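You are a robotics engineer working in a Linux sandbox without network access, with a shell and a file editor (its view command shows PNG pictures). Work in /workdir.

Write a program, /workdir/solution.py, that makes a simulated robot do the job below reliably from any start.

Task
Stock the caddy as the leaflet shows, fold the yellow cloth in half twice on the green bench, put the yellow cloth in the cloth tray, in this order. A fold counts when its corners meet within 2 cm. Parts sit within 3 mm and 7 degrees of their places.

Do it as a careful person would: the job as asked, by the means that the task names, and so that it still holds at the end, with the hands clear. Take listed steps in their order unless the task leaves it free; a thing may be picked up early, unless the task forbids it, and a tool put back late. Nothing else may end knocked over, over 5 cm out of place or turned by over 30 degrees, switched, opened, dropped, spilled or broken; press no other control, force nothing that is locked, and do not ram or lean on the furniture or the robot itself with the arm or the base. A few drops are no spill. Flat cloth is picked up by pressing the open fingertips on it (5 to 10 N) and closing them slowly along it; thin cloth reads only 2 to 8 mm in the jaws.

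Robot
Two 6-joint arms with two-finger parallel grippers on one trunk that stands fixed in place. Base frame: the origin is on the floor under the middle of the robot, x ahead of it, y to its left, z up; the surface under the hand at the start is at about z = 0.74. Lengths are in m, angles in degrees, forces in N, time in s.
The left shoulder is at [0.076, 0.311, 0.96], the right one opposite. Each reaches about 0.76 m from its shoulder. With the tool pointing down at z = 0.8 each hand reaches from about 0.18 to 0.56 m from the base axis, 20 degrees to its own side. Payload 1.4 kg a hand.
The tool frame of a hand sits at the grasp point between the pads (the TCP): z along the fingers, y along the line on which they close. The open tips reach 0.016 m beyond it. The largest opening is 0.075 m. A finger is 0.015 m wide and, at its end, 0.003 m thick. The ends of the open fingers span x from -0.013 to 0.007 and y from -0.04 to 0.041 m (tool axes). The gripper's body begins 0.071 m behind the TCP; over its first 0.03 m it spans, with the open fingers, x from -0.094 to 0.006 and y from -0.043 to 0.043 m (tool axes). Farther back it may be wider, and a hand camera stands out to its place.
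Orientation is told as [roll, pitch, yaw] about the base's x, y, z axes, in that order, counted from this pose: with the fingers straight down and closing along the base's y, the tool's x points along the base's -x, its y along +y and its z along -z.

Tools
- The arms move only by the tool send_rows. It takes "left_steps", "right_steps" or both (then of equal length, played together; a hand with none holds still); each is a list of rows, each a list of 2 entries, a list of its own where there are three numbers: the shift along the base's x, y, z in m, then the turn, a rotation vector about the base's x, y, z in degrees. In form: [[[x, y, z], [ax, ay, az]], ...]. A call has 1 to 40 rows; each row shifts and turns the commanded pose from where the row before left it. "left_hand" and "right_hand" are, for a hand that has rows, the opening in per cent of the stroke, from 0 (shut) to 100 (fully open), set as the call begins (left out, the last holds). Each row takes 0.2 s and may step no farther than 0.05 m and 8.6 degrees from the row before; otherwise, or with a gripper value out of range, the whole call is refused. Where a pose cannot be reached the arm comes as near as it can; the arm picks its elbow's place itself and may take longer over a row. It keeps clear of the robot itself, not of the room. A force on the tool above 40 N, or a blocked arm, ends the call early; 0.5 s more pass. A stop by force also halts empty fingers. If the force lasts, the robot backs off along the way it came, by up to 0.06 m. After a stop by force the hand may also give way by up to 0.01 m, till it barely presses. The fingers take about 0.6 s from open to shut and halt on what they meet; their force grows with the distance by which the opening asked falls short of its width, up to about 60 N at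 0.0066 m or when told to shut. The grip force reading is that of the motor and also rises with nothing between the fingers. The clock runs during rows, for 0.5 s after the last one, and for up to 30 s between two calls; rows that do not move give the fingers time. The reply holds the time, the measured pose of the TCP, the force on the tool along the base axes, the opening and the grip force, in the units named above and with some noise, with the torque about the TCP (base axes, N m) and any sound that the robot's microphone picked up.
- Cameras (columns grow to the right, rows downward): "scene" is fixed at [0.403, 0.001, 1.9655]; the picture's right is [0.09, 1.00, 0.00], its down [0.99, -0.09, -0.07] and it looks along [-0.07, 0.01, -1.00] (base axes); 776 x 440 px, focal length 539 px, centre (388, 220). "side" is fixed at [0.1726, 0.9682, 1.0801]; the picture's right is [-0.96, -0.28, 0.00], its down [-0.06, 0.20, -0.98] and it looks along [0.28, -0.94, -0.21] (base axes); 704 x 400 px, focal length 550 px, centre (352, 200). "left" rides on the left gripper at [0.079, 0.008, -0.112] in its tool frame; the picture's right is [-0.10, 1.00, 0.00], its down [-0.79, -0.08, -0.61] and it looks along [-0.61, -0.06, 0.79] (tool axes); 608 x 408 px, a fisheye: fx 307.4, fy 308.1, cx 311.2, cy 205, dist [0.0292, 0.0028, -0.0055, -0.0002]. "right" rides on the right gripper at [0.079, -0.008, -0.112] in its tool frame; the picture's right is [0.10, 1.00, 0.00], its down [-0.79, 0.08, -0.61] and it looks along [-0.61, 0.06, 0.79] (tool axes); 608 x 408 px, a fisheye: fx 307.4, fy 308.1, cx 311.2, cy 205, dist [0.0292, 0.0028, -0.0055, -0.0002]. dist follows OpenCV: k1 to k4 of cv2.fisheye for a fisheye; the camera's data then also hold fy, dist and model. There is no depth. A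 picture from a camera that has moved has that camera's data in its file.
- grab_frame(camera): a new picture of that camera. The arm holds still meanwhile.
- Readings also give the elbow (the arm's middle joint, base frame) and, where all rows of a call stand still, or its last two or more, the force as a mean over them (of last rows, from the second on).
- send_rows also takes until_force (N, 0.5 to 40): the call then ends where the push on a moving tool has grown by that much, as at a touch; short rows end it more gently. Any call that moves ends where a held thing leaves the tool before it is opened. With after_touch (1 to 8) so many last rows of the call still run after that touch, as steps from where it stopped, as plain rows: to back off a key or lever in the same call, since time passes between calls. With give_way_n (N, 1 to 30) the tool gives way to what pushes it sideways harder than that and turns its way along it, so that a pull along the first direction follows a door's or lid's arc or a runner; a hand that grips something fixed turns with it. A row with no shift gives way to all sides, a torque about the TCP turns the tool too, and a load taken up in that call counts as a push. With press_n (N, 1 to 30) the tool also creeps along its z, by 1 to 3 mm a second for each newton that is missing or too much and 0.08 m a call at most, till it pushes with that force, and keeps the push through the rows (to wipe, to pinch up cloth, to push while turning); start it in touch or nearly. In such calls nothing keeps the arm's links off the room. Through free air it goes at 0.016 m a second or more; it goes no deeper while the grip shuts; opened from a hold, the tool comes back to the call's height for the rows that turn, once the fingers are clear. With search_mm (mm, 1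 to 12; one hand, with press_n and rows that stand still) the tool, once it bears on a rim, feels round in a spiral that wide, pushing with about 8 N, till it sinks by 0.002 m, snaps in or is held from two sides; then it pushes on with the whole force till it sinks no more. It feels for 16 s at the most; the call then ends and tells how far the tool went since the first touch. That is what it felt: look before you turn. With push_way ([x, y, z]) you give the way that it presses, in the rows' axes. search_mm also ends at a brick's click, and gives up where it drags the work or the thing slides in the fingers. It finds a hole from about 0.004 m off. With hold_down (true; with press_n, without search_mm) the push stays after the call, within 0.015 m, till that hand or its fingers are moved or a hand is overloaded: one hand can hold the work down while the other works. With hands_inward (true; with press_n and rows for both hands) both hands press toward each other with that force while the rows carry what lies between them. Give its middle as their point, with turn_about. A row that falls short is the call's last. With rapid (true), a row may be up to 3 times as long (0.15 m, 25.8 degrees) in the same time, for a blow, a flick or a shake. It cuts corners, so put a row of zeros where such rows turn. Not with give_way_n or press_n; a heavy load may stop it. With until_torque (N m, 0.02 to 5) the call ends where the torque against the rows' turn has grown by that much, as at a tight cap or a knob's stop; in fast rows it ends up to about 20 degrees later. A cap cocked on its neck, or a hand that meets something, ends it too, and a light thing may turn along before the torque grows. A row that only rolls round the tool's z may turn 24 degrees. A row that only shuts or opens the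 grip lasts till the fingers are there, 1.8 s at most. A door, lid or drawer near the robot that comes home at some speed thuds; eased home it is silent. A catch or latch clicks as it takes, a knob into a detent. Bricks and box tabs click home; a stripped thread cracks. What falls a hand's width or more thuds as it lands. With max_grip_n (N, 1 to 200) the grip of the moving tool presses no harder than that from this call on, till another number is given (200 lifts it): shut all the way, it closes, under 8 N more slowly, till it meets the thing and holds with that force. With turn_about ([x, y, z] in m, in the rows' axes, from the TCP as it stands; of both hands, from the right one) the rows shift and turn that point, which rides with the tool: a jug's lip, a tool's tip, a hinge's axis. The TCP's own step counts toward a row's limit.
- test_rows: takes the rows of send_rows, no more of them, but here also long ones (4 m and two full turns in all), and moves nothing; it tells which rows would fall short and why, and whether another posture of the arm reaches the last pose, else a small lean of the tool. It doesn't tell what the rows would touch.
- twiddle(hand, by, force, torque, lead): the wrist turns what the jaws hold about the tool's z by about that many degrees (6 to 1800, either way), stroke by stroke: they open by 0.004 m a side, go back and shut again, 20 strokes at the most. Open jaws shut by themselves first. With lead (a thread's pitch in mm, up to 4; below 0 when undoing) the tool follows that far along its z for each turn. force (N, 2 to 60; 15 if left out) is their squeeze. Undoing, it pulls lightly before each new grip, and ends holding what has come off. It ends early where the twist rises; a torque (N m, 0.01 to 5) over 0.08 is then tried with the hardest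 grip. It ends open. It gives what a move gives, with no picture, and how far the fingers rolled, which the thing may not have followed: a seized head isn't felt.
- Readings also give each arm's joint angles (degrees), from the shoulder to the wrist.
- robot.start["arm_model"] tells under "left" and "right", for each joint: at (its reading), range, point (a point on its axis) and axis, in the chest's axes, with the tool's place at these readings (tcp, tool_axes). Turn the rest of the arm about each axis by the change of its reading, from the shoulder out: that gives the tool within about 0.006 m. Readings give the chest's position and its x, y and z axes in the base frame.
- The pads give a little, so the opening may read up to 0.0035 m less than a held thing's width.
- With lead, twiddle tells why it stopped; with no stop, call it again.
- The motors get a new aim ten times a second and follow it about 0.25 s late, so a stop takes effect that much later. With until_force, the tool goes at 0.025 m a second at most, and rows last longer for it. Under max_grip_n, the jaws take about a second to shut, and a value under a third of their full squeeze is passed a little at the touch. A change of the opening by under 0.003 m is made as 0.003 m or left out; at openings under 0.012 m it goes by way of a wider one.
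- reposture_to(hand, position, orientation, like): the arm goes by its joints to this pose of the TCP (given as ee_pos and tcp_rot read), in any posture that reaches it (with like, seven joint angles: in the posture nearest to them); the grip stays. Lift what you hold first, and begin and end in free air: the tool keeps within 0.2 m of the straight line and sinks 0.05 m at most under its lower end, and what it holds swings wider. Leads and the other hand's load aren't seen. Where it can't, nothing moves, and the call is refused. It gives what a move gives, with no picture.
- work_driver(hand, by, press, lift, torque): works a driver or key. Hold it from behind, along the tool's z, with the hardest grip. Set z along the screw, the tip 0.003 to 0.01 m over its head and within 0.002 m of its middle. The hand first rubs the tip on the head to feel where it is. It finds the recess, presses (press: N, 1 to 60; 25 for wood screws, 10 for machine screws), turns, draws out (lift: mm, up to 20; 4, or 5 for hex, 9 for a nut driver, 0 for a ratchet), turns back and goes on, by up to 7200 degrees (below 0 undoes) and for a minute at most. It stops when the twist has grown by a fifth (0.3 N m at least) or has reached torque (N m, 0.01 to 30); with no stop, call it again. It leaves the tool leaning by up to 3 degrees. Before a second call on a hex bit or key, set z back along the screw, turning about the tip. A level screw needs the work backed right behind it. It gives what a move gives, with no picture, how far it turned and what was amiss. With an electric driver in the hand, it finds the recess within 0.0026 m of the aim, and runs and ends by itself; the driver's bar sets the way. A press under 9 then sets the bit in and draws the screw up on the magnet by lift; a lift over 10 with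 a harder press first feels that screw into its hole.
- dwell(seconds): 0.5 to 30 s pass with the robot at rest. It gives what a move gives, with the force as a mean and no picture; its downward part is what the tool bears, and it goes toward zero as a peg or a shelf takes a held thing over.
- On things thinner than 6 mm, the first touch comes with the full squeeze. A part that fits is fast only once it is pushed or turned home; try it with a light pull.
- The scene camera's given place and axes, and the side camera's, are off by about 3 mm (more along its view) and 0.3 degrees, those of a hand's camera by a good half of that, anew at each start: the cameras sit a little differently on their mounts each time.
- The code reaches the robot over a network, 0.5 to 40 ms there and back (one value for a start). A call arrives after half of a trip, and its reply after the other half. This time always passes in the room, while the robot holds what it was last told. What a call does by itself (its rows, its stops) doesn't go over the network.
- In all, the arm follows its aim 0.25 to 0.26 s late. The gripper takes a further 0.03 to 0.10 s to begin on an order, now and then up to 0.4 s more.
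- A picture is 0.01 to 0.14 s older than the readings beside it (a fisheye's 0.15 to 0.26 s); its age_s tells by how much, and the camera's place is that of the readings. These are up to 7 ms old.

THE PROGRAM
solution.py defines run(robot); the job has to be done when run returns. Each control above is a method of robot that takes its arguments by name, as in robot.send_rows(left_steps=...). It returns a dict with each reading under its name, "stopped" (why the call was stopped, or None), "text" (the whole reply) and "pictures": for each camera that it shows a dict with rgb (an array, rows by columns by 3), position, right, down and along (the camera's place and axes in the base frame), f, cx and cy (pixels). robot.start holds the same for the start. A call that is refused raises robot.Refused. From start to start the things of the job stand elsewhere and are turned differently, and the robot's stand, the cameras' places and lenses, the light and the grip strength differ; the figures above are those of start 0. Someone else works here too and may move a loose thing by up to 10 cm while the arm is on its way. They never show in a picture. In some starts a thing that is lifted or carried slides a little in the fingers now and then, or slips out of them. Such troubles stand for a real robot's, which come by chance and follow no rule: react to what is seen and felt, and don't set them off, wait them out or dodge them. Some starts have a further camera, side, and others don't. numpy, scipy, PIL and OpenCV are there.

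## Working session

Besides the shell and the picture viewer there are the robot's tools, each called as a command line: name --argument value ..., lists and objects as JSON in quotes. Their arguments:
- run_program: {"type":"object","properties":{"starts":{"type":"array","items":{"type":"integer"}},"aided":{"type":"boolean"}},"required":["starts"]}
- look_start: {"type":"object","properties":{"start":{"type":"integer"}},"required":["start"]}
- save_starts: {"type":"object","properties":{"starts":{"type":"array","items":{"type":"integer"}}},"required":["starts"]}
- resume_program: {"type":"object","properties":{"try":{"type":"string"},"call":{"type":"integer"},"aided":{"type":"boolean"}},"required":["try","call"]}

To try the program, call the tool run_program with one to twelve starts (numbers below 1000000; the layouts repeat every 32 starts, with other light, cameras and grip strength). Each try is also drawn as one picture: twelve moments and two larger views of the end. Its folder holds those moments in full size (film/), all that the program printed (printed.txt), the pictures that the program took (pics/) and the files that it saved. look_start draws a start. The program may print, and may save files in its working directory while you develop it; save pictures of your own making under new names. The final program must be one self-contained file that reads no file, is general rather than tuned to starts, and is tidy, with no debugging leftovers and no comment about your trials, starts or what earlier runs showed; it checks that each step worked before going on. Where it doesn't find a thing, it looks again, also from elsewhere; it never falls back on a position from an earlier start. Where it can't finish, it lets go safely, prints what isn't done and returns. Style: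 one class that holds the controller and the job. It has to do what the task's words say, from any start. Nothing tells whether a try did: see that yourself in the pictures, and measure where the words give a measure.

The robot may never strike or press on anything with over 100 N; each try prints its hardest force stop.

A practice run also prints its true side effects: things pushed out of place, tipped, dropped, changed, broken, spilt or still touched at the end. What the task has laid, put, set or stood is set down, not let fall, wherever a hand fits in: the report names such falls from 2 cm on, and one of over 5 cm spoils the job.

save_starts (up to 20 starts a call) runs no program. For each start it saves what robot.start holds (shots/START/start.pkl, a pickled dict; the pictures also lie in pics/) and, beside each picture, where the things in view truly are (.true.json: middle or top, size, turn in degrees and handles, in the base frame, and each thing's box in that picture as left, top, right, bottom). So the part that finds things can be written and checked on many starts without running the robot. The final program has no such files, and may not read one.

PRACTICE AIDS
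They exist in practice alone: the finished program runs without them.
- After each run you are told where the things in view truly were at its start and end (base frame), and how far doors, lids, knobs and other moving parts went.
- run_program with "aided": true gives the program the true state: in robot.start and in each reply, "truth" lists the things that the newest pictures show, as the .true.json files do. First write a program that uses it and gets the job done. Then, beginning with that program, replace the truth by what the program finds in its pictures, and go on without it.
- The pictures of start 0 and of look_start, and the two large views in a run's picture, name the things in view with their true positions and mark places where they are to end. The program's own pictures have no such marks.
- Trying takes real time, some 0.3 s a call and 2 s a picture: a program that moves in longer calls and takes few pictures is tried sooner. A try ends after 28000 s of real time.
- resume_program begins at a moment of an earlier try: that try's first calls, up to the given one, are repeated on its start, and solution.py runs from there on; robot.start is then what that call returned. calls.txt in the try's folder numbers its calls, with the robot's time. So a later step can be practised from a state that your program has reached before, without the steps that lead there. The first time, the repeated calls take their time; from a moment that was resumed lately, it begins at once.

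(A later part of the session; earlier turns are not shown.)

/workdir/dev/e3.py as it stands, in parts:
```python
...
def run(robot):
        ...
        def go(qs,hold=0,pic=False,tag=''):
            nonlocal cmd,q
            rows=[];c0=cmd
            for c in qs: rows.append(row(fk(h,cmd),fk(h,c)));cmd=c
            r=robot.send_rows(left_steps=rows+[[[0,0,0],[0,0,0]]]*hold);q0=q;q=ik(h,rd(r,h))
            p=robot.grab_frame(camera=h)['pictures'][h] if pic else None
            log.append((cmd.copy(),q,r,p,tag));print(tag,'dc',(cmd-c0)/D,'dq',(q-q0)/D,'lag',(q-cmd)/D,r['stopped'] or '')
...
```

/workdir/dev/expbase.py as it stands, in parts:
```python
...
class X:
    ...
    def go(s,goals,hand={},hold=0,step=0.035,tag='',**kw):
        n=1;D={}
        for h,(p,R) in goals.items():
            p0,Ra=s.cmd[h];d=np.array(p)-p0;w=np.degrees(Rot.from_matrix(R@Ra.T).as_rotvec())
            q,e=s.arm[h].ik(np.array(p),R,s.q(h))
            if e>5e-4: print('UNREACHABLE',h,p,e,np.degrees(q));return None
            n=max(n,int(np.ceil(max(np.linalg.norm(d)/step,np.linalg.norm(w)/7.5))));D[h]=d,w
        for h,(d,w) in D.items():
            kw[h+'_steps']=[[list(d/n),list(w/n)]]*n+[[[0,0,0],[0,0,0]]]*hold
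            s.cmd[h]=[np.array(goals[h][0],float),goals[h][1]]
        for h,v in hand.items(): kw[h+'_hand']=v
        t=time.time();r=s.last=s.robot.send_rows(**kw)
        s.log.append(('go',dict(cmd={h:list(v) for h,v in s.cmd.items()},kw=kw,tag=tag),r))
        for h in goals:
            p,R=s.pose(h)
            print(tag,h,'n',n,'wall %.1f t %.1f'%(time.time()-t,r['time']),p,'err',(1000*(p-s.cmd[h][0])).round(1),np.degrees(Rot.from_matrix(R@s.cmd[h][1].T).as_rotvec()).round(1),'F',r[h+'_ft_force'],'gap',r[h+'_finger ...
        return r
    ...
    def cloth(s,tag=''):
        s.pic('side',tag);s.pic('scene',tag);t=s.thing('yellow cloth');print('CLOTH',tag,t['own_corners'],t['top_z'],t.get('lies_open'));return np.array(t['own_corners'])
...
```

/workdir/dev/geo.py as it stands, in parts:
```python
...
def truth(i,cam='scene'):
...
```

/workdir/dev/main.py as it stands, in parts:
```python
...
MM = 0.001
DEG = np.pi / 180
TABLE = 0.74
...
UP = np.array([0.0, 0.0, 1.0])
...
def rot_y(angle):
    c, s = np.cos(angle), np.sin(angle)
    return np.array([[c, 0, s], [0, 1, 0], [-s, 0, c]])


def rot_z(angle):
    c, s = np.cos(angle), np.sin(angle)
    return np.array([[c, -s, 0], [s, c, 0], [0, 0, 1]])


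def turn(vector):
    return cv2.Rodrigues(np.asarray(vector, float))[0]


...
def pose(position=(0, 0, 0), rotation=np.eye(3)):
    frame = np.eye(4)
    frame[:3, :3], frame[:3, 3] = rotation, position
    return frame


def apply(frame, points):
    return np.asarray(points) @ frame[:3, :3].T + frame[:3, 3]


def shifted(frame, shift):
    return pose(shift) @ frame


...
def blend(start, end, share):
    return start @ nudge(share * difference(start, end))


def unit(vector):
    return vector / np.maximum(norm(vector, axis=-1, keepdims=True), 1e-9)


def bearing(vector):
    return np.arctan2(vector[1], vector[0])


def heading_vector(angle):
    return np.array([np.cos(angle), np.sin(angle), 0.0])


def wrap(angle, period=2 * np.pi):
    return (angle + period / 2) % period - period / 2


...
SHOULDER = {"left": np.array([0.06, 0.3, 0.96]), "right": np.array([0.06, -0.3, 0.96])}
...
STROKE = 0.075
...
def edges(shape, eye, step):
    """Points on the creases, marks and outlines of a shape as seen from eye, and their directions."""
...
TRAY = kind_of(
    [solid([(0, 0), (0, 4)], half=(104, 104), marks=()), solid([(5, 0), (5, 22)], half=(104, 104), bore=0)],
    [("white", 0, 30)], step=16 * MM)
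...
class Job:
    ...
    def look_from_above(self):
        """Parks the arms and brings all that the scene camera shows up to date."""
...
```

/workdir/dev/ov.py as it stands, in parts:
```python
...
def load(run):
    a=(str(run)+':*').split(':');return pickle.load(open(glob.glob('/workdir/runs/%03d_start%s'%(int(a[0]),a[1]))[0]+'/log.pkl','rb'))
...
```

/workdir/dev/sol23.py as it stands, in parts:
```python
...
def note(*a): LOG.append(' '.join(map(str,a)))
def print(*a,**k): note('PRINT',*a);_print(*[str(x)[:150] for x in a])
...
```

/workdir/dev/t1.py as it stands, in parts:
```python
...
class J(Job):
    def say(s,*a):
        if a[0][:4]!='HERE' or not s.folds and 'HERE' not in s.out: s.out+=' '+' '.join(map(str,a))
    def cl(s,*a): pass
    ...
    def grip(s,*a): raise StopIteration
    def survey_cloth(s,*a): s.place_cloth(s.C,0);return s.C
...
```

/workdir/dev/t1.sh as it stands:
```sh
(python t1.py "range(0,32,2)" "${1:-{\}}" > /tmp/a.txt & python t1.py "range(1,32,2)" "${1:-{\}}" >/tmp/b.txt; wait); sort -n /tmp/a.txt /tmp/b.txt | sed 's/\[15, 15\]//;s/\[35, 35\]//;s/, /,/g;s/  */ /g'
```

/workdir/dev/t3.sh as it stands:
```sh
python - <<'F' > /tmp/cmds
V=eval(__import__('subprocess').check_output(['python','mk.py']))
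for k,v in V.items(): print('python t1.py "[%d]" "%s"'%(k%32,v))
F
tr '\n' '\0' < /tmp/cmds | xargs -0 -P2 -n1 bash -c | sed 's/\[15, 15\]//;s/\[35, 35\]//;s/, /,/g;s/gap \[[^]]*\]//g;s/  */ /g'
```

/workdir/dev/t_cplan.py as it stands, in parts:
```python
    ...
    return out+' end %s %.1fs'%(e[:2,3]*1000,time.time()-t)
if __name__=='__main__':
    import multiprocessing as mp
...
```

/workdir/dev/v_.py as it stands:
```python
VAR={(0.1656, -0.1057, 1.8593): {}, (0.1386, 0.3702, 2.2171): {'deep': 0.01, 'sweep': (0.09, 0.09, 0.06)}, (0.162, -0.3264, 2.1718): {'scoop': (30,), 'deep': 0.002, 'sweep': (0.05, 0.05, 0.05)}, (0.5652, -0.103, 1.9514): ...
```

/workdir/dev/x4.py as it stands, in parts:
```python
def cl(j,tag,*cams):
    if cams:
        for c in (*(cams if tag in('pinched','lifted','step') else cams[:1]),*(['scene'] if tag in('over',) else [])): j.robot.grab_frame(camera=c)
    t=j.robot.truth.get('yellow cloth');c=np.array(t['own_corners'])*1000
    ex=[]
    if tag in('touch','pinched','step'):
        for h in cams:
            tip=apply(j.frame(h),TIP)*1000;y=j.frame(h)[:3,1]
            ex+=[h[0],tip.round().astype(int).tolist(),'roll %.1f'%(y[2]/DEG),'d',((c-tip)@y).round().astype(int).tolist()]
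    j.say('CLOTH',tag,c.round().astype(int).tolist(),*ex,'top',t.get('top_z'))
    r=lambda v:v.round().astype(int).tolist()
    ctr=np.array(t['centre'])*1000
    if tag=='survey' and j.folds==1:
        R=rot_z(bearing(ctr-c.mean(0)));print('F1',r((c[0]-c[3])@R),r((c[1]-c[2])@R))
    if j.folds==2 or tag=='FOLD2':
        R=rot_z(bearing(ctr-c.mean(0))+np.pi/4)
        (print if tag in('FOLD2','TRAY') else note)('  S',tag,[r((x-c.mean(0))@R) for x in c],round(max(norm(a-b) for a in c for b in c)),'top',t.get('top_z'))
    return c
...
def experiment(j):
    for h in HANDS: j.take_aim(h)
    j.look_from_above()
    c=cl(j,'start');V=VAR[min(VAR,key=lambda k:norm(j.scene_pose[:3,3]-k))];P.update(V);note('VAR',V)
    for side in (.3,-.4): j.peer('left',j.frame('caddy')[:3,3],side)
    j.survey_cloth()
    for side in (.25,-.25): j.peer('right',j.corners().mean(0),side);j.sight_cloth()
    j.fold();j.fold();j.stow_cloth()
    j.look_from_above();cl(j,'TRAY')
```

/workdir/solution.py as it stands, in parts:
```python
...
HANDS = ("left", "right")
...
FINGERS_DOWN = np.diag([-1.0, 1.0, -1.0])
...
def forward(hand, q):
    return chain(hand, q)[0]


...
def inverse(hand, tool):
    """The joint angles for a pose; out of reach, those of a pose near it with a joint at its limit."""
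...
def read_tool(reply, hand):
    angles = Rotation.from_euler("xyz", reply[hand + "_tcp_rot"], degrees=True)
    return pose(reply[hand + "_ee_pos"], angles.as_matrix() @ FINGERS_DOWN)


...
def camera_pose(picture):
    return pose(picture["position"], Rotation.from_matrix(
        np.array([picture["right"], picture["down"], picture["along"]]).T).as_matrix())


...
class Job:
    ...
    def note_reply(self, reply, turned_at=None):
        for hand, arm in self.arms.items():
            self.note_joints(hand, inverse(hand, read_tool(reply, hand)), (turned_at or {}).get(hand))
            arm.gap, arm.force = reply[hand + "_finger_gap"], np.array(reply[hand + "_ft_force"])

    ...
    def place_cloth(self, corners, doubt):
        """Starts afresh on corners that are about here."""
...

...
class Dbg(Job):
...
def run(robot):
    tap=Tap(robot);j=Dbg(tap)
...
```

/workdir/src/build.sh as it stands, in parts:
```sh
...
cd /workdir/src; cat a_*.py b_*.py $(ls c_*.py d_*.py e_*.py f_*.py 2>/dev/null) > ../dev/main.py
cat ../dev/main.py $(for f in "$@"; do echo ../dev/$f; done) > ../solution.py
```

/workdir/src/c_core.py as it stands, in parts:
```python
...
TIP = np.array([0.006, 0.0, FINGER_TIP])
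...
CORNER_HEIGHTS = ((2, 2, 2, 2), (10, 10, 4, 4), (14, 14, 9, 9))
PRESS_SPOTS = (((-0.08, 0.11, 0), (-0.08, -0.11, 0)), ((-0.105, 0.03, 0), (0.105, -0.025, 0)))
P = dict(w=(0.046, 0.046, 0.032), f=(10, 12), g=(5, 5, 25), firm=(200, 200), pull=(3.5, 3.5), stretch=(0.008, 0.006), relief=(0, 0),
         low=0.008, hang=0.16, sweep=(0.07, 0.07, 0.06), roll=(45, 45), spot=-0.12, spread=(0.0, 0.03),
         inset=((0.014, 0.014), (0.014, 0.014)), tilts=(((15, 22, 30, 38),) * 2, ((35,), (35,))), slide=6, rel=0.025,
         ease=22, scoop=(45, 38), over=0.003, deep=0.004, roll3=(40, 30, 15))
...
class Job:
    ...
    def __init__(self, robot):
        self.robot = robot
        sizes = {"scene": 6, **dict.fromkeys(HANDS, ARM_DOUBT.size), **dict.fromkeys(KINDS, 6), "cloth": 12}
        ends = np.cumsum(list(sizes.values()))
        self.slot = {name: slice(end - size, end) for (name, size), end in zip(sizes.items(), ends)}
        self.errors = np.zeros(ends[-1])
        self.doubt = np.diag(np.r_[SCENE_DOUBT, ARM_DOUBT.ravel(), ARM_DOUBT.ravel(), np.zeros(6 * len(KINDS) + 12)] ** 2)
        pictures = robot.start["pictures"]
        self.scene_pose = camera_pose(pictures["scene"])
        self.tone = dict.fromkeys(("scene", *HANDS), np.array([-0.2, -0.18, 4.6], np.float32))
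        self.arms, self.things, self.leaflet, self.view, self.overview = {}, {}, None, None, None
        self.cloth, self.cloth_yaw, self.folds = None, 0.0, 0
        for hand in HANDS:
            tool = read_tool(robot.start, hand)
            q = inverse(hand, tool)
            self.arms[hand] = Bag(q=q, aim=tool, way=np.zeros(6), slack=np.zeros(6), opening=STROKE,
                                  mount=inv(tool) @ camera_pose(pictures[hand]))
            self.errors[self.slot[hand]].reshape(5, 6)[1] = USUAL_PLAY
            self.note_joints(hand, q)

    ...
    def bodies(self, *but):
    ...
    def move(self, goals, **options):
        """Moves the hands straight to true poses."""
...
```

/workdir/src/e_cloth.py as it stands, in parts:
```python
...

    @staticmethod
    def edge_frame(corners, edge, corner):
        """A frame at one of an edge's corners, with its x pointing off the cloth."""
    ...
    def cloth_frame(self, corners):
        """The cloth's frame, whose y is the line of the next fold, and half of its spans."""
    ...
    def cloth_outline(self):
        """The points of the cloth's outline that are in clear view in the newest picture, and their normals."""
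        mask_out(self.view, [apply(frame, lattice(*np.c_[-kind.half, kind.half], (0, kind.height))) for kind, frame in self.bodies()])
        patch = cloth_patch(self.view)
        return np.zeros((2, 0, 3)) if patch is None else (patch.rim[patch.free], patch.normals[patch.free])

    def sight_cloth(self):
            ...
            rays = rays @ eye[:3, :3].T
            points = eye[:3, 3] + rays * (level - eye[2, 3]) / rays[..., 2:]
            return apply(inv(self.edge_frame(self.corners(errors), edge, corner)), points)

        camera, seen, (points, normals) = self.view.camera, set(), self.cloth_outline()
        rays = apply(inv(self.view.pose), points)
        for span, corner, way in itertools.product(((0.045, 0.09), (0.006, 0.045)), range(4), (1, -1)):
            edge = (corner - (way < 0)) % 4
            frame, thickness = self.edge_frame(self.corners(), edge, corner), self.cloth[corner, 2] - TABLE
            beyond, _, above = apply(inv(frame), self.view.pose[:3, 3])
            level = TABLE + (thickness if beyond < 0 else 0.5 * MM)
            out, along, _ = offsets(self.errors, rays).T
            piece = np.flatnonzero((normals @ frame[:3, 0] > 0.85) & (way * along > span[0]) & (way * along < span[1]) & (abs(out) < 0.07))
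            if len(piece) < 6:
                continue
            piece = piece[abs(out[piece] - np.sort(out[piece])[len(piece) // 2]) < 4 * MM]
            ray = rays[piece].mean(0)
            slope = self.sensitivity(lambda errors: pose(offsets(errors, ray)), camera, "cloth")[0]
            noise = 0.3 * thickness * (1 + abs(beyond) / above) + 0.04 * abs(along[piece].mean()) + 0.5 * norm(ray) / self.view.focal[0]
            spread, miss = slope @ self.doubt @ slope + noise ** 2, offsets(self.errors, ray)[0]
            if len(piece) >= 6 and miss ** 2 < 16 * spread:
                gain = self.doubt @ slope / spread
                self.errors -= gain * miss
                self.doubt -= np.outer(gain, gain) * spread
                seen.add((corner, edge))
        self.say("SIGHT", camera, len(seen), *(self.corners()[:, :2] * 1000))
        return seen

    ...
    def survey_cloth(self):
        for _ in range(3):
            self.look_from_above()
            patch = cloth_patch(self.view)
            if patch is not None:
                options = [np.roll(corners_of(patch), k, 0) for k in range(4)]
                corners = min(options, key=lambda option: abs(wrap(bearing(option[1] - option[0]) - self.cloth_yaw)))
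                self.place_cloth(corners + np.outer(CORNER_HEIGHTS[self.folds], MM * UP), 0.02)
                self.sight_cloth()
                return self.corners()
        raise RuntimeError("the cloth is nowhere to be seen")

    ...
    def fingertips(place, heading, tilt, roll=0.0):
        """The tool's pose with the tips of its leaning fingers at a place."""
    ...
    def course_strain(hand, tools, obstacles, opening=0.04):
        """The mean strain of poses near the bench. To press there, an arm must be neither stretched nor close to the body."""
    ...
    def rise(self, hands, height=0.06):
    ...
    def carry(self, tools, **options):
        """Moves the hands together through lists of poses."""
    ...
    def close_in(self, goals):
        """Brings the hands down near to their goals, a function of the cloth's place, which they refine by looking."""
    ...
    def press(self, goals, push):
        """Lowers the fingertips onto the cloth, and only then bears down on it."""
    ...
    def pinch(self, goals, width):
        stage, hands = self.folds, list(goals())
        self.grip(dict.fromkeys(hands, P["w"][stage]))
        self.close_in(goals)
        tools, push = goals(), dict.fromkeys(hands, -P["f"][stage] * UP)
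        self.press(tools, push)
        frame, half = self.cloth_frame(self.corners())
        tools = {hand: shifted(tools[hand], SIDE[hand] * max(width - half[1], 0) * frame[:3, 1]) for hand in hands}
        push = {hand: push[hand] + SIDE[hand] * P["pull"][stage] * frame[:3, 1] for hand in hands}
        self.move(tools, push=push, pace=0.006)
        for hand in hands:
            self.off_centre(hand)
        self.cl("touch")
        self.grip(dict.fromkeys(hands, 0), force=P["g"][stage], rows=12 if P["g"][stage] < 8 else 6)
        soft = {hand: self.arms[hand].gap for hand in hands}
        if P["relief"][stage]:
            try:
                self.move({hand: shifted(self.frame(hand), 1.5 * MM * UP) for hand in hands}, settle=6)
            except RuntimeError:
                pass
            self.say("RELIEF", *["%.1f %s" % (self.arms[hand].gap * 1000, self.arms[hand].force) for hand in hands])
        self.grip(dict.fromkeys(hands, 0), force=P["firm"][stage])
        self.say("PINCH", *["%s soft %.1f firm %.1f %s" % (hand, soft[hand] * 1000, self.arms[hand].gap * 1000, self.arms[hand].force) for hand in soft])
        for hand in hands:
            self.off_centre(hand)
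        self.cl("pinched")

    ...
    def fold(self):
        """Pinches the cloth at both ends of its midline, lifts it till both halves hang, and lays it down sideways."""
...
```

View /workdir/v/a.png

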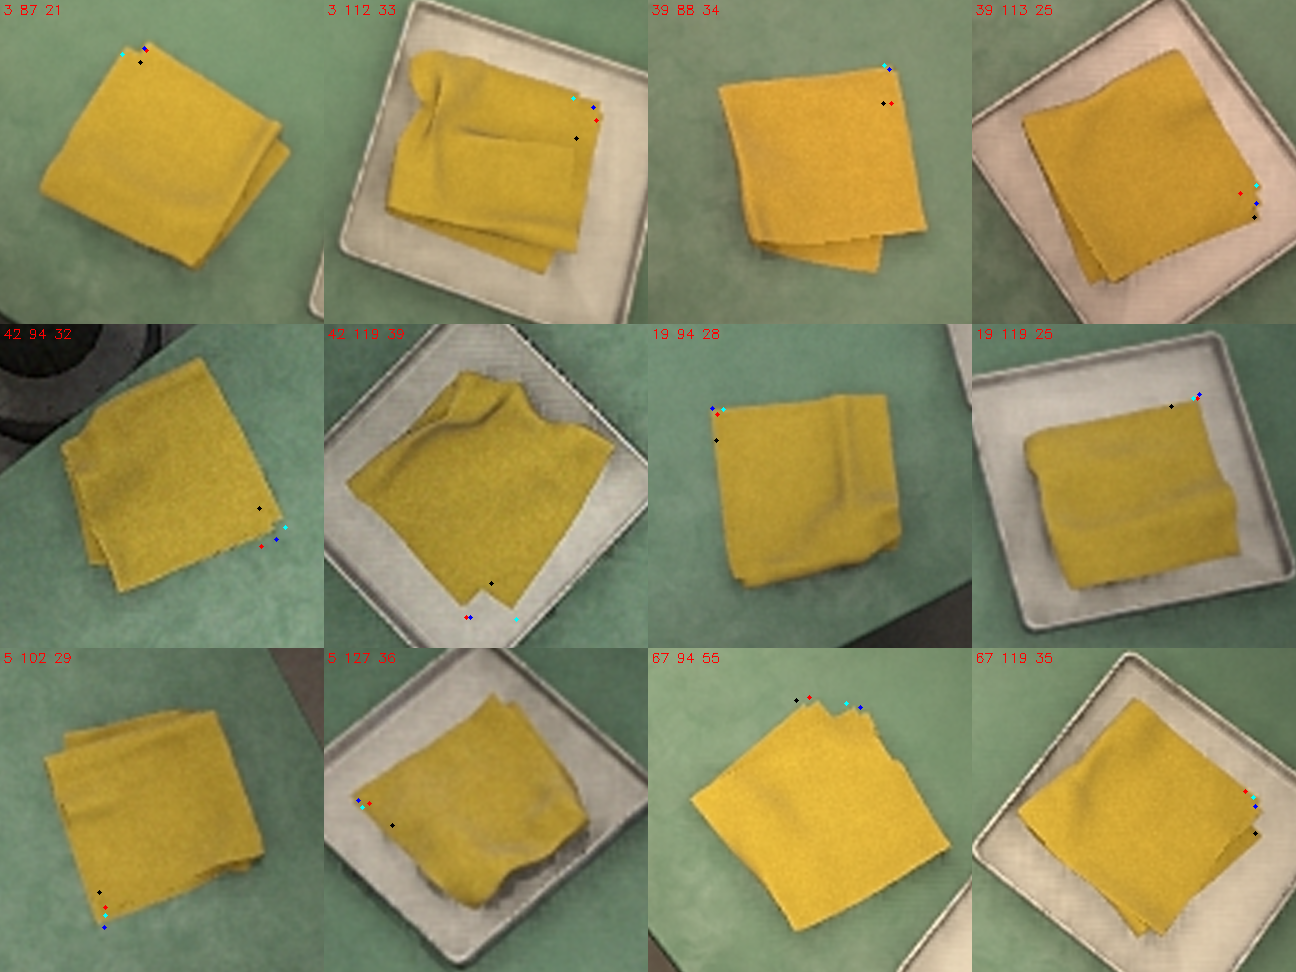

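```bash
cd /workdir/src; cp e_cloth.py ../dev/e_cloth_34.txt; python - <<'F'
import re
s=open('e_cloth.py').read()
a=s.index('        self.grip(dict.fromkeys(hands, 0), force=P["g"][stage], rows=12');b=s.index('        self.grip(dict.fromkeys(hands, 0), force=P["firm"][stage])')
s=s[:a]+'''        heights = lambda: ["%.1f" % (apply(self.frame(hand), TIP)[2] * 1000 - 740) for hand in hands]
        low = heights()
        self.grip(dict.fromkeys(hands, P["tent"][stage]), force=P["g"][stage], rows=12)
        soft = {hand: self.arms[hand].gap for hand in hands}
        self.cl("tent", "left")
        if P["lift"][stage]:
            self.move({hand: shifted(self.frame(hand), (TABLE + P["lift"][stage] - apply(self.frame(hand), TIP)[2]) * UP) for hand in hands}, settle=2)
            self.say("RELIEF", low, heights(), *["%.1f %s" % (self.arms[hand].gap * 1000, self.arms[hand].force) for hand in hands])
            self.grip(dict.fromkeys(hands, 0), force=P["g"][stage], rows=5)
'''+s[b:]
s=s.replace('''        self.say("SIGHT"''','''        self.say("SIGHT"''')
s=s.replace('''thickness = self.edge_frame(self.corners(), edge, corner), self.cloth[corner, 2] - TABLE''','''thickness = self.edge_frame(self.corners(), edge, corner), self.cloth[corner, 2] - self.ground''')
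s=s.replace('level = TABLE + (thickness','level = self.ground + (thickness')
s=s.replace('''for kind, frame in self.bodies()])
        patch''','''for kind, frame in self.bodies("tray")])
        patch''')
s=s.replace('corners + np.outer(CORNER_HEIGHTS[self.folds], MM * UP), 0.02)','corners + np.outer(self.ground - TABLE + MM * np.array(CORNER_HEIGHTS[self.folds]), UP), 0.02)')
a=s.index('    @staticmethod\n    def scooping');
s=s[:a]+'''    def close_along(self, hand, tools, openings):
        """Closes the pressing fingers step by step while the hand moves along."""
        push = {hand: -P["rub"] * UP}
        self.press({hand: tools[0]}, push)
        self.cl("touch", hand)
        for tool, opening in zip(tools[1:], openings[1:]):
            self.arms[hand].opening = opening
            self.carry({hand: [tool]}, push=push, pushing=True, max_grip_n=P["g"][2], **{hand + "_hand": 100 * opening / STROKE})

    def evening(self, corner, tilt):
        """The tool's poses and openings that push in both edges of a corner, whose frame has its x along the diagonal."""
        shares = np.linspace(0, 1, 5)
        ways = 0.007 + 0.7 * P["even"]
        return ([corner @ self.fingertips((P["vee"] / 2 + 1.41 * P["even"] - (1 - share) * ways, 0, 0), np.pi, tilt) for share in shares],
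                P["vee"] + 2 * (1 - shares) * (0.01 + 1.41 * P["even"] - ways))

    def plan_evening(self, corner, obstacles):
        return min((self.course_strain("right", self.evening(corner, tilt * DEG)[0][::4], obstacles) + tilt / 40, tilt * DEG) for tilt in (5, 14, 22, 30, 38))

    def even_corners(self):
        """Evens out the four loose corners: a finger on either side of them slides in against their edges."""
        def corner():
            corners = self.corners()
            diagonal = unit(corners[0] - corners[3]) + unit(corners[2] - corners[3])
            return pose(np.r_[corners[3, :2], self.ground], rot_z(bearing(diagonal)))

        strain, tilt = self.plan_evening(corner(), self.obstacles("tray"))
        self.say("EVEN %.1f" % strain, round(tilt / DEG), corner()[:2, 3] * 1000, round(bearing(-corner()[:, 0]) / DEG))
        if strain == np.inf:
            return
        self.grip({"right": self.evening(corner(), tilt)[1][0]})
        self.close_in(lambda: {"right": self.evening(corner(), tilt)[0][0]})
        tools, openings = self.evening(corner(), tilt)
        self.close_along("right", tools, openings)
        self.cl("step", "right")
        self.grip({"right": openings[2]})
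        self.move({"right": shifted(tools[2], 6 * MM * UP)}, pace=0.01)
        self.rise(["right"])

    @staticmethod
    def scooping(opening, depth):
        """The place of the fingertips in a fold's frame, with one of them this far in on top of the cloth."""
        return pose((depth, 0, P["over"]), rot_y(-P["scoop"] * DEG)) @ pose((-opening / 2, 0, 0))

    def plan_stowing(self, hold):
        """The easiest way for the right hand to lift the cloth by a fold at hold, and to lay it in the tray."""
        def slant(frame):
            return wrap(bearing(frame[:, 0]) + heading - bearing(frame[:3, 3] - SHOULDER["right"]))

        def eased(frame):
            outward = np.cross(unit((frame[:3, 3] - SHOULDER["right"]) * (1, 1, 0)), UP)
            return pose(frame[:3, 3], turn(outward * np.interp(frame[2, 3] - TABLE, (0.1, 0.24), (0, P["ease"] * DEG))) @ frame[:3, :3])

        obstacles, best = self.obstacles(), Bag(strain=np.inf)
        ends = []
        for quarter, askew in itertools.product(range(4), (0, -8, 8)):
            end = self.frame("tray") @ pose(4 * MM * UP, rot_z(quarter * np.pi / 2 + askew * DEG)) @ pose((P["deep"] - 0.085, -0.008, 0))
            strain = self.plan_evening(end @ pose((0.148 - P["deep"], 0.074, 0), rot_z(-135 * DEG)), self.obstacles("tray"))[0]
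            ends.append((min(strain / 2, 6) + (askew / 6) ** 2, shifted(end, 2 * MM * UP), (quarter, askew, round(float(strain), 1))))
        for heading, tilt in itertools.product((np.pi / 2, -np.pi / 2), (0, 12, 24, 36)):
            grasp = pose(-9 * MM * np.cos(tilt * DEG) * heading_vector(heading)) @ self.fingertips((0, 0, 0), heading, tilt * DEG)
            first = self.course_strain("right", [hold @ self.scooping(0.04, P["deep"]) @ grasp], obstacles)
            for (last, end, info), roll, sweep in itertools.product(ends, P["roll3"], (P["sweep"][2], 0.035)):
                strain = first + last + (tilt / 35) ** 2 + (P["roll3"][0] - roll) / 6 + (P["sweep"][2] - sweep) / 0.02
                if strain >= best.strain:
                    continue
                laying = self.laying(end, sweep, roll * DEG)
                laying[0] = shifted(laying[0], 0.025 * UP)
                top = hold @ pose((0.05, 0, (laying[0] - hold)[2, 3]))
                swing = slant(laying[0]) - slant(top) + wrap(bearing(laying[0][:3, 3] - SHOULDER["right"]) - bearing(top[:3, 3] - SHOULDER["right"]))
                across = [pose(top[:3, 3] + share * (laying[0] - top)[:3, 3], rot_z(share * swing) @ top[:3, :3]) for share in np.linspace(0, 1, 16)]
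                strain += (swing / 2.5) ** 2
                laying, across = ([eased(frame) for frame in frames] for frames in (laying, across))
                for frames, opening in ((laying[::-3], 0.02), (across[::5], 0)):
                    if strain < best.strain:
                        strain += self.course_strain("right", [frame @ grasp for frame in frames], obstacles, opening)
                if strain < best.strain:
                    best = Bag(strain=strain, grasp=grasp, across=across, laying=laying, end=end,
                               info=(*info, round(heading), tilt, roll, round(sweep * 1000), round(swing / DEG), round(float(first), 1)))
        if best.strain == np.inf:
            raise RuntimeError("there is no way to the tray")
        self.say("PLAN3 %.1f" % best.strain, best.info)
        return best

    def stow_cloth(self):
        """Lifts the folded cloth by its last fold, and lays it in the tray."""
        def hold():
            frame, half = self.cloth_frame(self.corners())
            return pose(self.corners()[:2].mean(0) * (1, 1, 0) + TABLE * UP, frame[:3, :3] @ rot_z(np.pi / 2))

        def take(frames, **options):
            self.carry({"right": [frame @ plan.grasp for frame in frames]}, **options)

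        plan = self.plan_stowing(hold())
        for depth in P["deep"] + np.array([0, 0.007, 0.014]):
            openings = np.linspace(depth + 0.016, 0.012, 5)
            self.grip({"right": openings[0]})
            self.close_in(lambda: {"right": hold() @ self.scooping(openings[0], depth) @ plan.grasp})
            self.close_along("right", [hold() @ self.scooping(opening, depth) @ plan.grasp for opening in openings], openings)
            soft = self.arms["right"].gap
            self.grip({"right": 0}, force=P["g"][2], rows=4)
            self.grip({"right": 0})
            self.say("PINCH %.1f %.1f" % (soft * 1000, self.arms["right"].gap * 1000))
            self.cl("pinched", "right")
            if self.arms["right"].gap > 2 * MM:
                break
            self.grip({"right": 0.03})
            self.rise(["right"], 0.04)
        start = shifted(self.frame("right") @ inv(plan.grasp), 0.015 * UP)
        take([start], pace=0.008)
        take([blend(start, plan.across[0], share) for share in np.linspace(0.125, 1, 8)], pace=0.025)
        self.cl("lifted", "right")
        take(plan.across, pace=0.025, settle=3)
        take(plan.laying, pace=0.015)
        self.cl("laid", "right")
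        self.grip({"right": P["rel"]}, rows=3)
        self.move({"right": self.frame("right") @ pose(-0.04 * UP)}, pace=0.015)
        self.rise(["right"], 0.05)
        self.ground, self.cloth_yaw = TABLE + 4 * MM, bearing(plan.end[:, 0]) - np.pi / 2
'''
open('e_cloth.py','w').write(s)
s=open('c_core.py').read()
a=s.index('P = dict(');b=s.index('STILL =')
s=s[:a]+'''P = dict(w=(0.046, 0.046), f=(10, 12), g=(5, 5, 15), firm=(200, 200), pull=(3.5, 3.5), stretch=(0.008, 0.006), tent=(0.016, 0.02), lift=(0.005, 0.007),
         low=0.008, hang=0.16, sweep=(0.08, 0.08, 0.06), roll=(45, 45), spot=-0.10, spread=(0.03, 0.03),
         inset=((0.014, 0.014), (0.018, 0.014)), tilts=(((15, 22, 30, 38),) * 2, ((35,), (35,))), slide=6, rel=0.025,
         ease=22, scoop=8, over=0.006, deep=0.026, roll3=(40, 30, 15), rub=4, even=0.016, vee=0.026)
'''+s[b:]
s=s.replace('self.cloth, self.cloth_yaw, self.folds = None, 0.0, 0','self.cloth, self.cloth_yaw, self.folds, self.ground = None, 0.0, 0, TABLE')
open('c_core.py','w').write(s)
s=open('../dev/x4.py').read()
s=s.replace("j.fold();j.fold();j.stow_cloth()\n    j.look_from_above();cl(j,'TRAY')","""j.fold();j.fold();j.survey_cloth();cl(j,'FOLD2');j.even_corners();j.survey_cloth();cl(j,'EVEN')
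    j.stow_cloth();j.survey_cloth();cl(j,'TRAY');j.even_corners();j.look_from_above();cl(j,'END')""")
s=s.replace("tag in('FOLD2','TRAY')","tag in('FOLD2','TRAY','EVEN','END')").replace("(print if tag in('FOLD2','TRAY','EVEN','END') else note)","note")
s=s.replace("    if j.folds==2 or","    if tag in('FOLD2','TRAY','EVEN','END'): RES.append('%s %d'%(tag,max(norm(a-b) for a in c for b in c)))\n    if j.folds==2 or").replace("print('F1'","note('F1'")
s=s.replace("VAR={}","VAR={};RES=[]")+"    print(*RES)\n"
open('../dev/x4.py','w').write(s)
F
cat ../dev/t1.py
```

```text
from main import *;import geo,time,sys,main,re
np.set_printoptions(precision=0,suppress=True,linewidth=200)
class R: pass
PTS=np.concatenate([lattice(*np.linspace(*b,4).T)*MM for b in HAND_BOXES]+[SHUT_HAND])
def gap(a,b): return min(hand_distance(apply(inv(x)@y,PTS),.02).min() for x,y in((a,b),(b,a))),norm(apply(a,-WRIST_TO_TCP)-apply(b,-WRIST_TO_TCP))
def rect(f,a,b): return apply(f,[(-a,-b,0),(a,-b,0),(a,b,0),(-a,b,0)])
class J(Job):
    def say(s,*a):
        if a[0][:4]!='HERE' or not s.folds and 'HERE' not in s.out: s.out+=' '+' '.join(map(str,a))
    def cl(s,*a): pass
    def pinch(s,*a): raise StopIteration
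    def grip(s,*a): raise StopIteration
    def survey_cloth(s,*a): s.place_cloth(s.C,0);return s.C
    def slide_cloth(s,sl):
        s.C=apply(sl.end@inv(s.cloth_frame(s.C)[0]),s.C);s.say('gap',np.min([gap(a,b) for a,b in zip(*sl.tools.values())],0)*1000)
def one(i):
    r=R();r.start=geo.load(i);j=J(r);T=geo.truth(i);j.out=str(i);j.overview=None
    for n,t in(('caddy','caddy'),('tray','cloth tray')):
        o=T[t];m=o.get('centre',o.get('top'));j.enter(n,None,pose((m[0],m[1],TABLE),rot_z(o['yaw']*DEG)),np.eye(6)*1e-6)
    for n in ITEMS: j.enter(n,'caddy',j.socket(n),np.eye(6)*1e-6)
    v=view_of(r.start['pictures']['scene'],j.tone['scene']);j.leaflet=find_leaflet(v,j.bodies())
    b=T['green bench'];b=np.array(b.get('top',b.get('centre'))[:2])
    j.out+=' e%d'%(1000*b[0]-395)
    main.room_map=lambda *a:(lambda p:(np.array([.395,.605])-abs(p[...,:2]-b)).min(-1))
    j.C=np.array(T['yellow cloth']['own_corners'])[[1,2,3,0]];j.C[:,2]=TABLE
    try:
        for k in(0,1):
            p=j.make_room();j.folds+=1;p.way=1
            j.C=rect(p.end@pose((p.way*.07,0,0),rot_z(-p.way*np.pi/2)),(.148,.072)[k],.072)
        try: j.stow_cloth()
        except StopIteration as e: pass
    except RuntimeError as e: j.say(str(e))
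    return j.out
if len(sys.argv)>2: P.update(eval(sys.argv[2]))
for i in eval(sys.argv[1]):
    t=time.time();print(re.sub(r'(\.\d)\d+|np.float64|\.(?=[ \]])',r'\1',one(i)).replace('  ',' ').replace('SLIDE','S').replace('PLAN','P'),'%.0fs'%(time.time()-t))
```

```bash
cd /workdir/src; python - <<'F'
s=open('e_cloth.py').read()
s=s.replace('''        push = {hand: -P["rub"] * UP}
        self.press({hand: tools[0]}, push)
''','''        self.press({hand: tools[0]}, {hand: -P["rub"] * UP})
        push = {hand: P["rub"] * (0.5 * unit((tools[-1] - tools[0])[:3, 3]) - UP)}
''')
s=s.replace('''[0][::4], obstacles) + tilt / 40''','''[0][::4], obstacles, 0.055) + tilt / 40''').replace('self.obstacles("tray")','self.obstacles()').replace('rot_z(-135 * DEG)), self.obstacles())[0]','rot_z(-135 * DEG)), obstacles)[0]')
open('e_cloth.py','w').write(s)
s=open('../dev/t1.py').read()
s=s.replace("        try: j.stow_cloth()","        try: j.survey_cloth();j.even_corners()\n        except StopIteration as e: pass\n        try: j.stow_cloth()")
open('../dev/t1.py','w').write(s)
F
cd ../dev; cat > mk.py <<'F'
A=dict();B=dict(lift=(.008,.010),even=.024,deep=.020);C=dict(tent=(0,0),vee=.018,deep=.032);D=dict(w=(.04,.04),tent=(.012,.016),lift=(.004,.006),even=.02)
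V={3:A,35:B,67:C,99:D,7:B,39:A,29:C,61:D,10:A,42:B,19:C,51:D}
print(V)
F
python var.py "$(python mk.py)"; cd ../src; ./build.sh dbg.py x4.py v_.py; cd ../dev; bash t3.sh;  ./t1.sh | sed 's/.*EVEN/EVEN/' | paste - - | cut -c1-200
```

```text
3 e285 HERE 8.7 [472 31] -1 [297 282] P 8.7 [392 33] S 5.5 [440 20] 0 P 3.8 [380 -20] EVEN 0.9 30 [522 52] 45 P3 2.8 (2,0,2.2,2,12,40,60,-78,0.4) 2s
3 e285 HERE 8.7 [472 31] -1 [297 282] P 8.7 [392 33] S 5.5 [440 20] 0 P 3.8 [380 -20] EVEN 0.9 22 [522 52] 45 P3 2.7 (2,0,1.9,2,12,40,60,-78,0.4) 2s
3 e285 HERE 8.7 [472 31] -1 [297 282] P 8.7 [392 33] S 5.5 [440 20] 0 P 3.8 [380 -20] EVEN 0.9 30 [522 52] 45 P3 3.0 (2,0,2.5,2,12,40,60,-78,0.4) 2s
3 e285 HERE 8.7 [472 31] -1 [297 282] P 8.7 [392 33] S 5.5 [440 20] 0 P 3.8 [380 -20] EVEN 0.9 30 [522 52] 45 P3 2.8 (2,0,2.1,2,12,40,60,-78,0.4) 2s
7 e235 HERE 4.0 [488 26] 5 [296 281] P 4.0 [392 -22] S 5.1 [420 0] -10 P 3.9 [397 -16] EVEN 0.9 30 [549 30] 35 P3 2.2 (2,0,1.5,2,12,40,60,-69,0.3) 2s
7 e235 HERE 4.0 [488 26] 5 [296 281] P 4.0 [392 -22] S 5.1 [420 0] -10 P 3.9 [397 -16] EVEN 0.9 30 [549 30] 35 P3 2.3 (2,0,1.7,2,12,40,60,-69,0.3) 2s
29 e235 HERE 3.9 [426 -63] 9 [297 281] P 3.9 [383 -49] S 4.9 [440 -60] -10 P 3.9 [388 -10] EVEN 0.9 30 [540 36] 35 P3 3.1 (2,0,2.4,2,24,40,60,-59,0.3) 2s
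29 e235 HERE 3.9 [426 -63] 9 [297 281] P 3.9 [383 -49] S 4.9 [440 -60] -10 P 3.9 [388 -10] EVEN 0.9 30 [540 36] 35 P3 2.8 (2,0,1.9,2,24,40,60,-59,0.3) 2s
10 e335 HERE inf [602 -83] -2 [296 282] S 5.4 [480 -60] 0 P 4.9 [380 -40] S 10.0 [480 -20] 0 P 4.9 [380 -40] EVEN 0.8 22 [522 32] 45 P3 3.7 (2,0,2.9,2,24,40,60,-83,0.5) 5s
10 e335 HERE inf [602 -83] -2 [296 282] S 5.4 [480 -60] 0 P 4.9 [380 -40] S 10.0 [480 -20] 0 P 4.9 [380 -40] EVEN 0.8 22 [522 32] 45 P3 3.3 (2,0,2.1,2,24,40,60,-83,0.5) 5s
19 e335 HERE inf [593 27] 9 [296 282] S 5.3 [480 20] 0 P 4.8 [380 -20] S 10.1 [480 -20] 0 P 4.9 [380 -40] EVEN 0.9 22 [522 32] 45 P3 3.7 (2,0,2.6,2,24,40,60,-105,0.5) 4s
19 e335 HERE inf [593 27] 9 [296 282] S 5.3 [480 20] 0 P 4.8 [380 -20] S 10.1 [480 -20] 0 P 4.9 [380 -40] EVEN 0.8 22 [522 32] 45 P3 3.5 (2,0,2.2,2,24,40,60,-105,0.5) 4s
EVEN 0.9 30 [540 29] 35 P3 3.2 (2,0,2.0,2,12,40,60,-117,0.3) 2s	EVEN 0.9 22 [546 10] 35 P3 2.7 (2,0,2.2,2,12,40,60,-75,0.3) 2s
EVEN 0.9 30 [522 72] 45 P3 2.4 (2,0,1.7,2,12,40,60,-67,0.4) 2s	EVEN 0.9 30 [522 52] 45 P3 2.8 (2,0,2.2,2,12,40,60,-78,0.4) 1s
EVEN 0.9 30 [549 13] 35 P3 2.5 (2,0,2.0,2,12,40,60,-63,0.3) 2s	EVEN 0.8 22 [522 32] 45 P3 6.3 (2,0,2.9,2,36,40,35,-69,0.6) 5s
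EVEN 0.9 22 [540 16] 35 P3 2.6 (2,0,1.9,2,12,40,60,-106,0.3) 2s	EVEN 0.9 30 [549 30] 35 P3 2.3 (2,0,1.7,2,12,40,60,-69,0.3) 2s
EVEN 0.8 22 [540 13] 35 P3 2.5 (2,0,1.6,2,12,40,60,-65,0.3) 2s	EVEN 0.9 30 [549 30] 35 P3 2.6 (2,0,1.9,2,12,40,60,-88,0.3) 2s
EVEN 0.8 22 [522 32] 45 P3 3.7 (2,0,2.9,2,24,40,60,-83,0.5) 5s	EVEN 0.9 30 [540 33] 35 P3 2.3 (2,0,1.7,2,12,40,60,-73,0.3) 2s
EVEN 0.9 30 [540 33] 35 P3 2.4 (2,0,1.8,2,12,40,60,-86,0.3) 2s	EVEN 0.8 22 [540 13] 35 P3 2.5 (2,0,1.7,2,12,40,60,-96,0.3) 2s
EVEN 0.9 30 [540 33] 35 P3 2.6 (2,0,2.0,2,12,40,60,-73,0.3) 2s	EVEN 0.9 30 [540 36] 35 P3 7.5 (2,-8,3.2,2,36,40,35,-50,0.4) 2s
EVEN 1.2 30 [522 32] 45 P3 11.1 (2,0,inf,2,36,30,60,-129,0.6) 2s	EVEN 1.0 30 [522 32] 45 P3 2.6 (2,0,1.8,2,12,40,60,-85,0.4) 4s
EVEN 0.9 22 [546 10] 35 P3 2.3 (2,0,1.7,2,12,40,60,-64,0.3) 2s	EVEN 0.8 22 [522 32] 45 P3 3.5 (2,0,2.3,2,24,40,60,-105,0.5) 4s
EVEN 0.9 30 [546 17] 35 P3 3.1 (2,0,1.9,2,24,40,60,-44,0.3) 2s	EVEN 0.8 22 [522 32] 45 P3 4.8 (2,0,3.0,2,36,40,60,-113,0.6) 2s
EVEN 0.9 30 [540 29] 35 P3 2.6 (2,0,1.9,2,12,40,60,-100,0.3) 2s	EVEN 0.9 30 [541 20] 35 P3 2.6 (2,0,1.9,2,12,40,60,-93,0.3) 2s
EVEN 0.8 22 [522 32] 45 P3 2.5 (2,0,1.8,2,12,40,60,-76,0.4) 5s	EVEN 0.9 30 [546 14] 35 P3 2.3 (2,0,1.7,2,12,40,60,-66,0.3) 2s
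EVEN 0.8 22 [522 32] 45 P3 2.6 (2,0,1.7,2,12,40,60,-87,0.4) 1s	EVEN 1.2 30 [522 -28] 45 P3 3.5 (2,0,1.7,2,12,40,60,-57,0.6) 2s
EVEN 1.0 22 [522 32] 45 P3 3.7 (2,0,2.1,2,24,40,60,-126,0.5) 1s	EVEN 0.9 30 [540 36] 35 P3 2.9 (2,0,2.0,2,24,40,60,-59,0.3) 2s
EVEN 0.9 30 [540 36] 35 P3 3.4 (2,0,3.0,2,24,40,60,-91,0.3) 2s	EVEN 1.0 30 [549 50] 35 P3 6.5 (2,-8,1.8,2,12,30,60,-61,0.3) 2s
```

```bash
cd /workdir/dev; cat > fake.py <<'F'
# dry run with a fake robot: catches slips of the pen only
import sys,geo,numpy as np
exec(open('../solution.py').read())
class Fake:
    class Refused(Exception): pass
    def __init__(s,i):
        s.start=geo.load(i);s.T={h:read_tool(s.start,h) for h in HANDS};s.g=dict.fromkeys(HANDS,.075);s.t=0
        s.m={h:inv(s.T[h])@camera_pose(s.start['pictures'][h]) for h in HANDS};s.truth=[dict(v,name=k) for k,v in geo.truth(i).items()]
    def reply(s,**k):
        r=dict(stopped=None,text='',time=s.t,truth=s.truth,**k)
        for h in HANDS:
            T=forward(h,inverse(h,s.T[h]));r[h+'_ee_pos']=T[:3,3];r[h+'_tcp_rot']=Rotation.from_matrix(T[:3,:3]@FINGERS_DOWN).as_euler('xyz',degrees=True);r[h+'_finger_gap']=s.g[h];r[h+'_ft_force']=[0,0,0];r[h+'_grip_force']=0
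        return r
    def send_rows(s,**k):
        assert set(k)<={'left_steps','right_steps','left_hand','right_hand','max_grip_n','until_force'},k
        assert len({len(k[h+'_steps']) for h in HANDS if h+'_steps' in k})==1
        for h in HANDS:
            for d,w in k.get(h+'_steps',[]):
                assert norm(d)<=.05 and norm(w)<=8.6,(d,w)
                s.T[h]=pose(s.T[h][:3,3]+d,turn(np.array(w)*DEG)@s.T[h][:3,:3])
            if h+'_hand' in k: assert 0<=k[h+'_hand']<=100;s.g[h]=max(.004,k[h+'_hand']*.00075)
        s.t+=.5+.2*len(k.get('left_steps') or k['right_steps']);return s.reply()
    def reposture_to(s,hand,position,orientation): s.T[hand]=pose(position,Rotation.from_euler('xyz',orientation,degrees=True).as_matrix()@FINGERS_DOWN);return s.reply()
    def dwell(s,seconds): s.t+=seconds;return s.reply()
    def grab_frame(s,camera):
        p=dict(s.start['pictures'][camera])
        if camera in HANDS:
            E=forward(camera,inverse(camera,s.T[camera]))@s.m[camera];p.update(position=E[:3,3],right=E[:3,0],down=E[:3,1],along=E[:3,2],rgb=p['rgb']*0+60)
        return s.reply(pictures={camera:p})
if __name__=='__main__':
    if 'Dbg' in globals():
        def sv(s):
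            s.look_from_above();a,b=((.148,.148),(.148,.072),(.072,.072))[s.folds]
            f=pose((.44,-.03,TABLE),rot_z(s.cloth_yaw)) if s.ground==TABLE else pose(s.frame('tray')[:3,3],rot_z(s.cloth_yaw))
            s.place_cloth(apply(f,[(-a,-b,0),(a,-b,0),(a,b,0),(-a,b,0)]),.01);return s.corners()
        Dbg.survey_cloth=sv
    import os;os.chdir('/tmp');r=Fake(int(sys.argv[1]));run(r);print('sim time',r.t)
F
python fake.py 3; tail -12 /tmp/log.txt | cut -c1-200
```

```text
EXC RuntimeError('there is no room to fold the cloth')
sim time 85.30000000000001
[37 85] look scene 0.1s cad 0.76/0.76/1.0; tra 0.72/0.72/0.4; dro 0.72/0.65/0.6; fin 0.80/0.76/0.4; swa 0.86/0.83/0.5; ins 0.86/0.79/0.7
[37 85] find tissue pack () {} False  []
[37 85] find air blower () {} False  []
[37 85] CLOTH survey [[326, 181, 741], [321, -115, 741], [617, -104, 741], [622, 163, 741]] top 0.765
[37 85] HERE inf [440. -30.] 0 [296. 296.]
Traceback (most recent call last):
  File "<string>", line 1815, in run
  File "<string>", line 1846, in experiment
  File "<string>", line 1636, in fold
  File "<string>", line 1623, in make_room
RuntimeError: there is no room to fold the cloth
```

```bash
cd /workdir/dev; python - <<'F'
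s=open('fake.py').read()
s=s.replace("        Dbg.survey_cloth=sv\n","        Dbg.survey_cloth=sv\n        room_map=lambda *a:(lambda p:(np.array([.395,.605])-abs(p[...,:2]-(.63,0))).min(-1))\n        Dbg.obstacles=lambda s,*a:apply(s.frame('tray'),TRAY.points)\n")
open('fake.py','w').write(s)
F
python fake.py 3; grep -E "HERE|PLAN|EVEN|PINCH|RELIEF|Error|File" /tmp/log.txt | cut -c1-200
```

```text
EXC KeyError('tray')
sim time 0
  File "<string>", line 1815, in run
  File "<string>", line 1841, in experiment
  File "<string>", line 1080, in look_from_above
  File "<string>", line 1064, in park
  File "<string>", line 1057, in travel
  File "<string>", line 1040, in way_to
  File "/workdir/dev/fake.py", line 38, in <lambda>
  File "<string>", line 795, in frame
KeyError: 'tray'
```

```bash
cd /workdir/dev; sed -i "s/lambda s,\*a:apply(s.frame('tray'),TRAY.points)/lambda s,*a:apply(s.frame('tray'),TRAY.points) if 'tray' in s.things else np.zeros((1,3))/" fake.py
python fake.py 3; grep -E "HERE|PLAN|EVEN|PINCH|RELIEF|Error|File" /tmp/log.txt | cut -c1-200
```

```text
EXC RuntimeError('there is no room to fold the cloth')
sim time 85.90000000000002
[16 26] HERE inf [440. -30.] 0 [296. 296.]
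[23 46] HERE inf [440. -30.] 10 [296. 296.]
[30 66] HERE inf [440. -30.] 10 [296. 296.]
[37 86] HERE inf [440. -30.] 10 [296. 296.]
  File "<string>", line 1815, in run
  File "<string>", line 1846, in experiment
  File "<string>", line 1636, in fold
  File "<string>", line 1623, in make_room
RuntimeError: there is no room to fold the cloth
```

```bash
cd /workdir/dev; python fake.py 29; grep -E "HERE|PLAN|EVEN|PINCH|RELIEF|Error|File" /tmp/log.txt | cut -c1-200
```

```text
FOLD2 408 EVEN 408 TRAY 408 END 408
sim time 242.00000000000014
[16 27] HERE 3.7 [440. -30.] 0 [296. 296.]
[16 27] PLAN 3.7 [380. -30.] [15, 15]
[33 48] RELIEF ['-22.3', '-18.8'] ['10.9', '10.6'] 4.0 [0 0 0] 4.0 [0 0 0]
[35 51] PINCH left soft 4.0 firm 4.0 [0 0 0] right soft 4.0 firm 4.0 [0 0 0]
[50 75] HERE inf [440. -30.] -90 [296. 144.]
[57 98] HERE 4.0 [440. -30.] -10 [296. 144.]
[57 98] PLAN 4.0 [384.4   0.1] [35, 35]
[75 124] RELIEF ['-40.3', '-36.3'] ['13.6', '12.6'] 4.0 [0 0 0] 4.0 [0 0 0]
[77 126] PINCH left soft 4.0 firm 4.0 [0 0 0] right soft 4.0 firm 4.0 [0 0 0]
[93 154] EVEN 0.8 22 [523.4  28.4] 35
[112 181] CLOTH EVEN [[256, 60, 741], [303, -232, 741], [592, -171, 741], [551, 93, 741]] top 0.765
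  S EVEN [[-123, -170, 0], [170, -123, 0], [109, 166, 0], [-156, 126, 0]] 409 top 0.765
[112 181] PLAN3 3.1 (3, 0, 2.3, 2, 24, 40, 60, -59, 0.3)
[127 197] PINCH 12.0 4.0
[139 221] EVEN 2.0 30 [ 622.5 -424. ] -24
PRINT FOLD2 408 EVEN 408 TRAY 408 END 408
```

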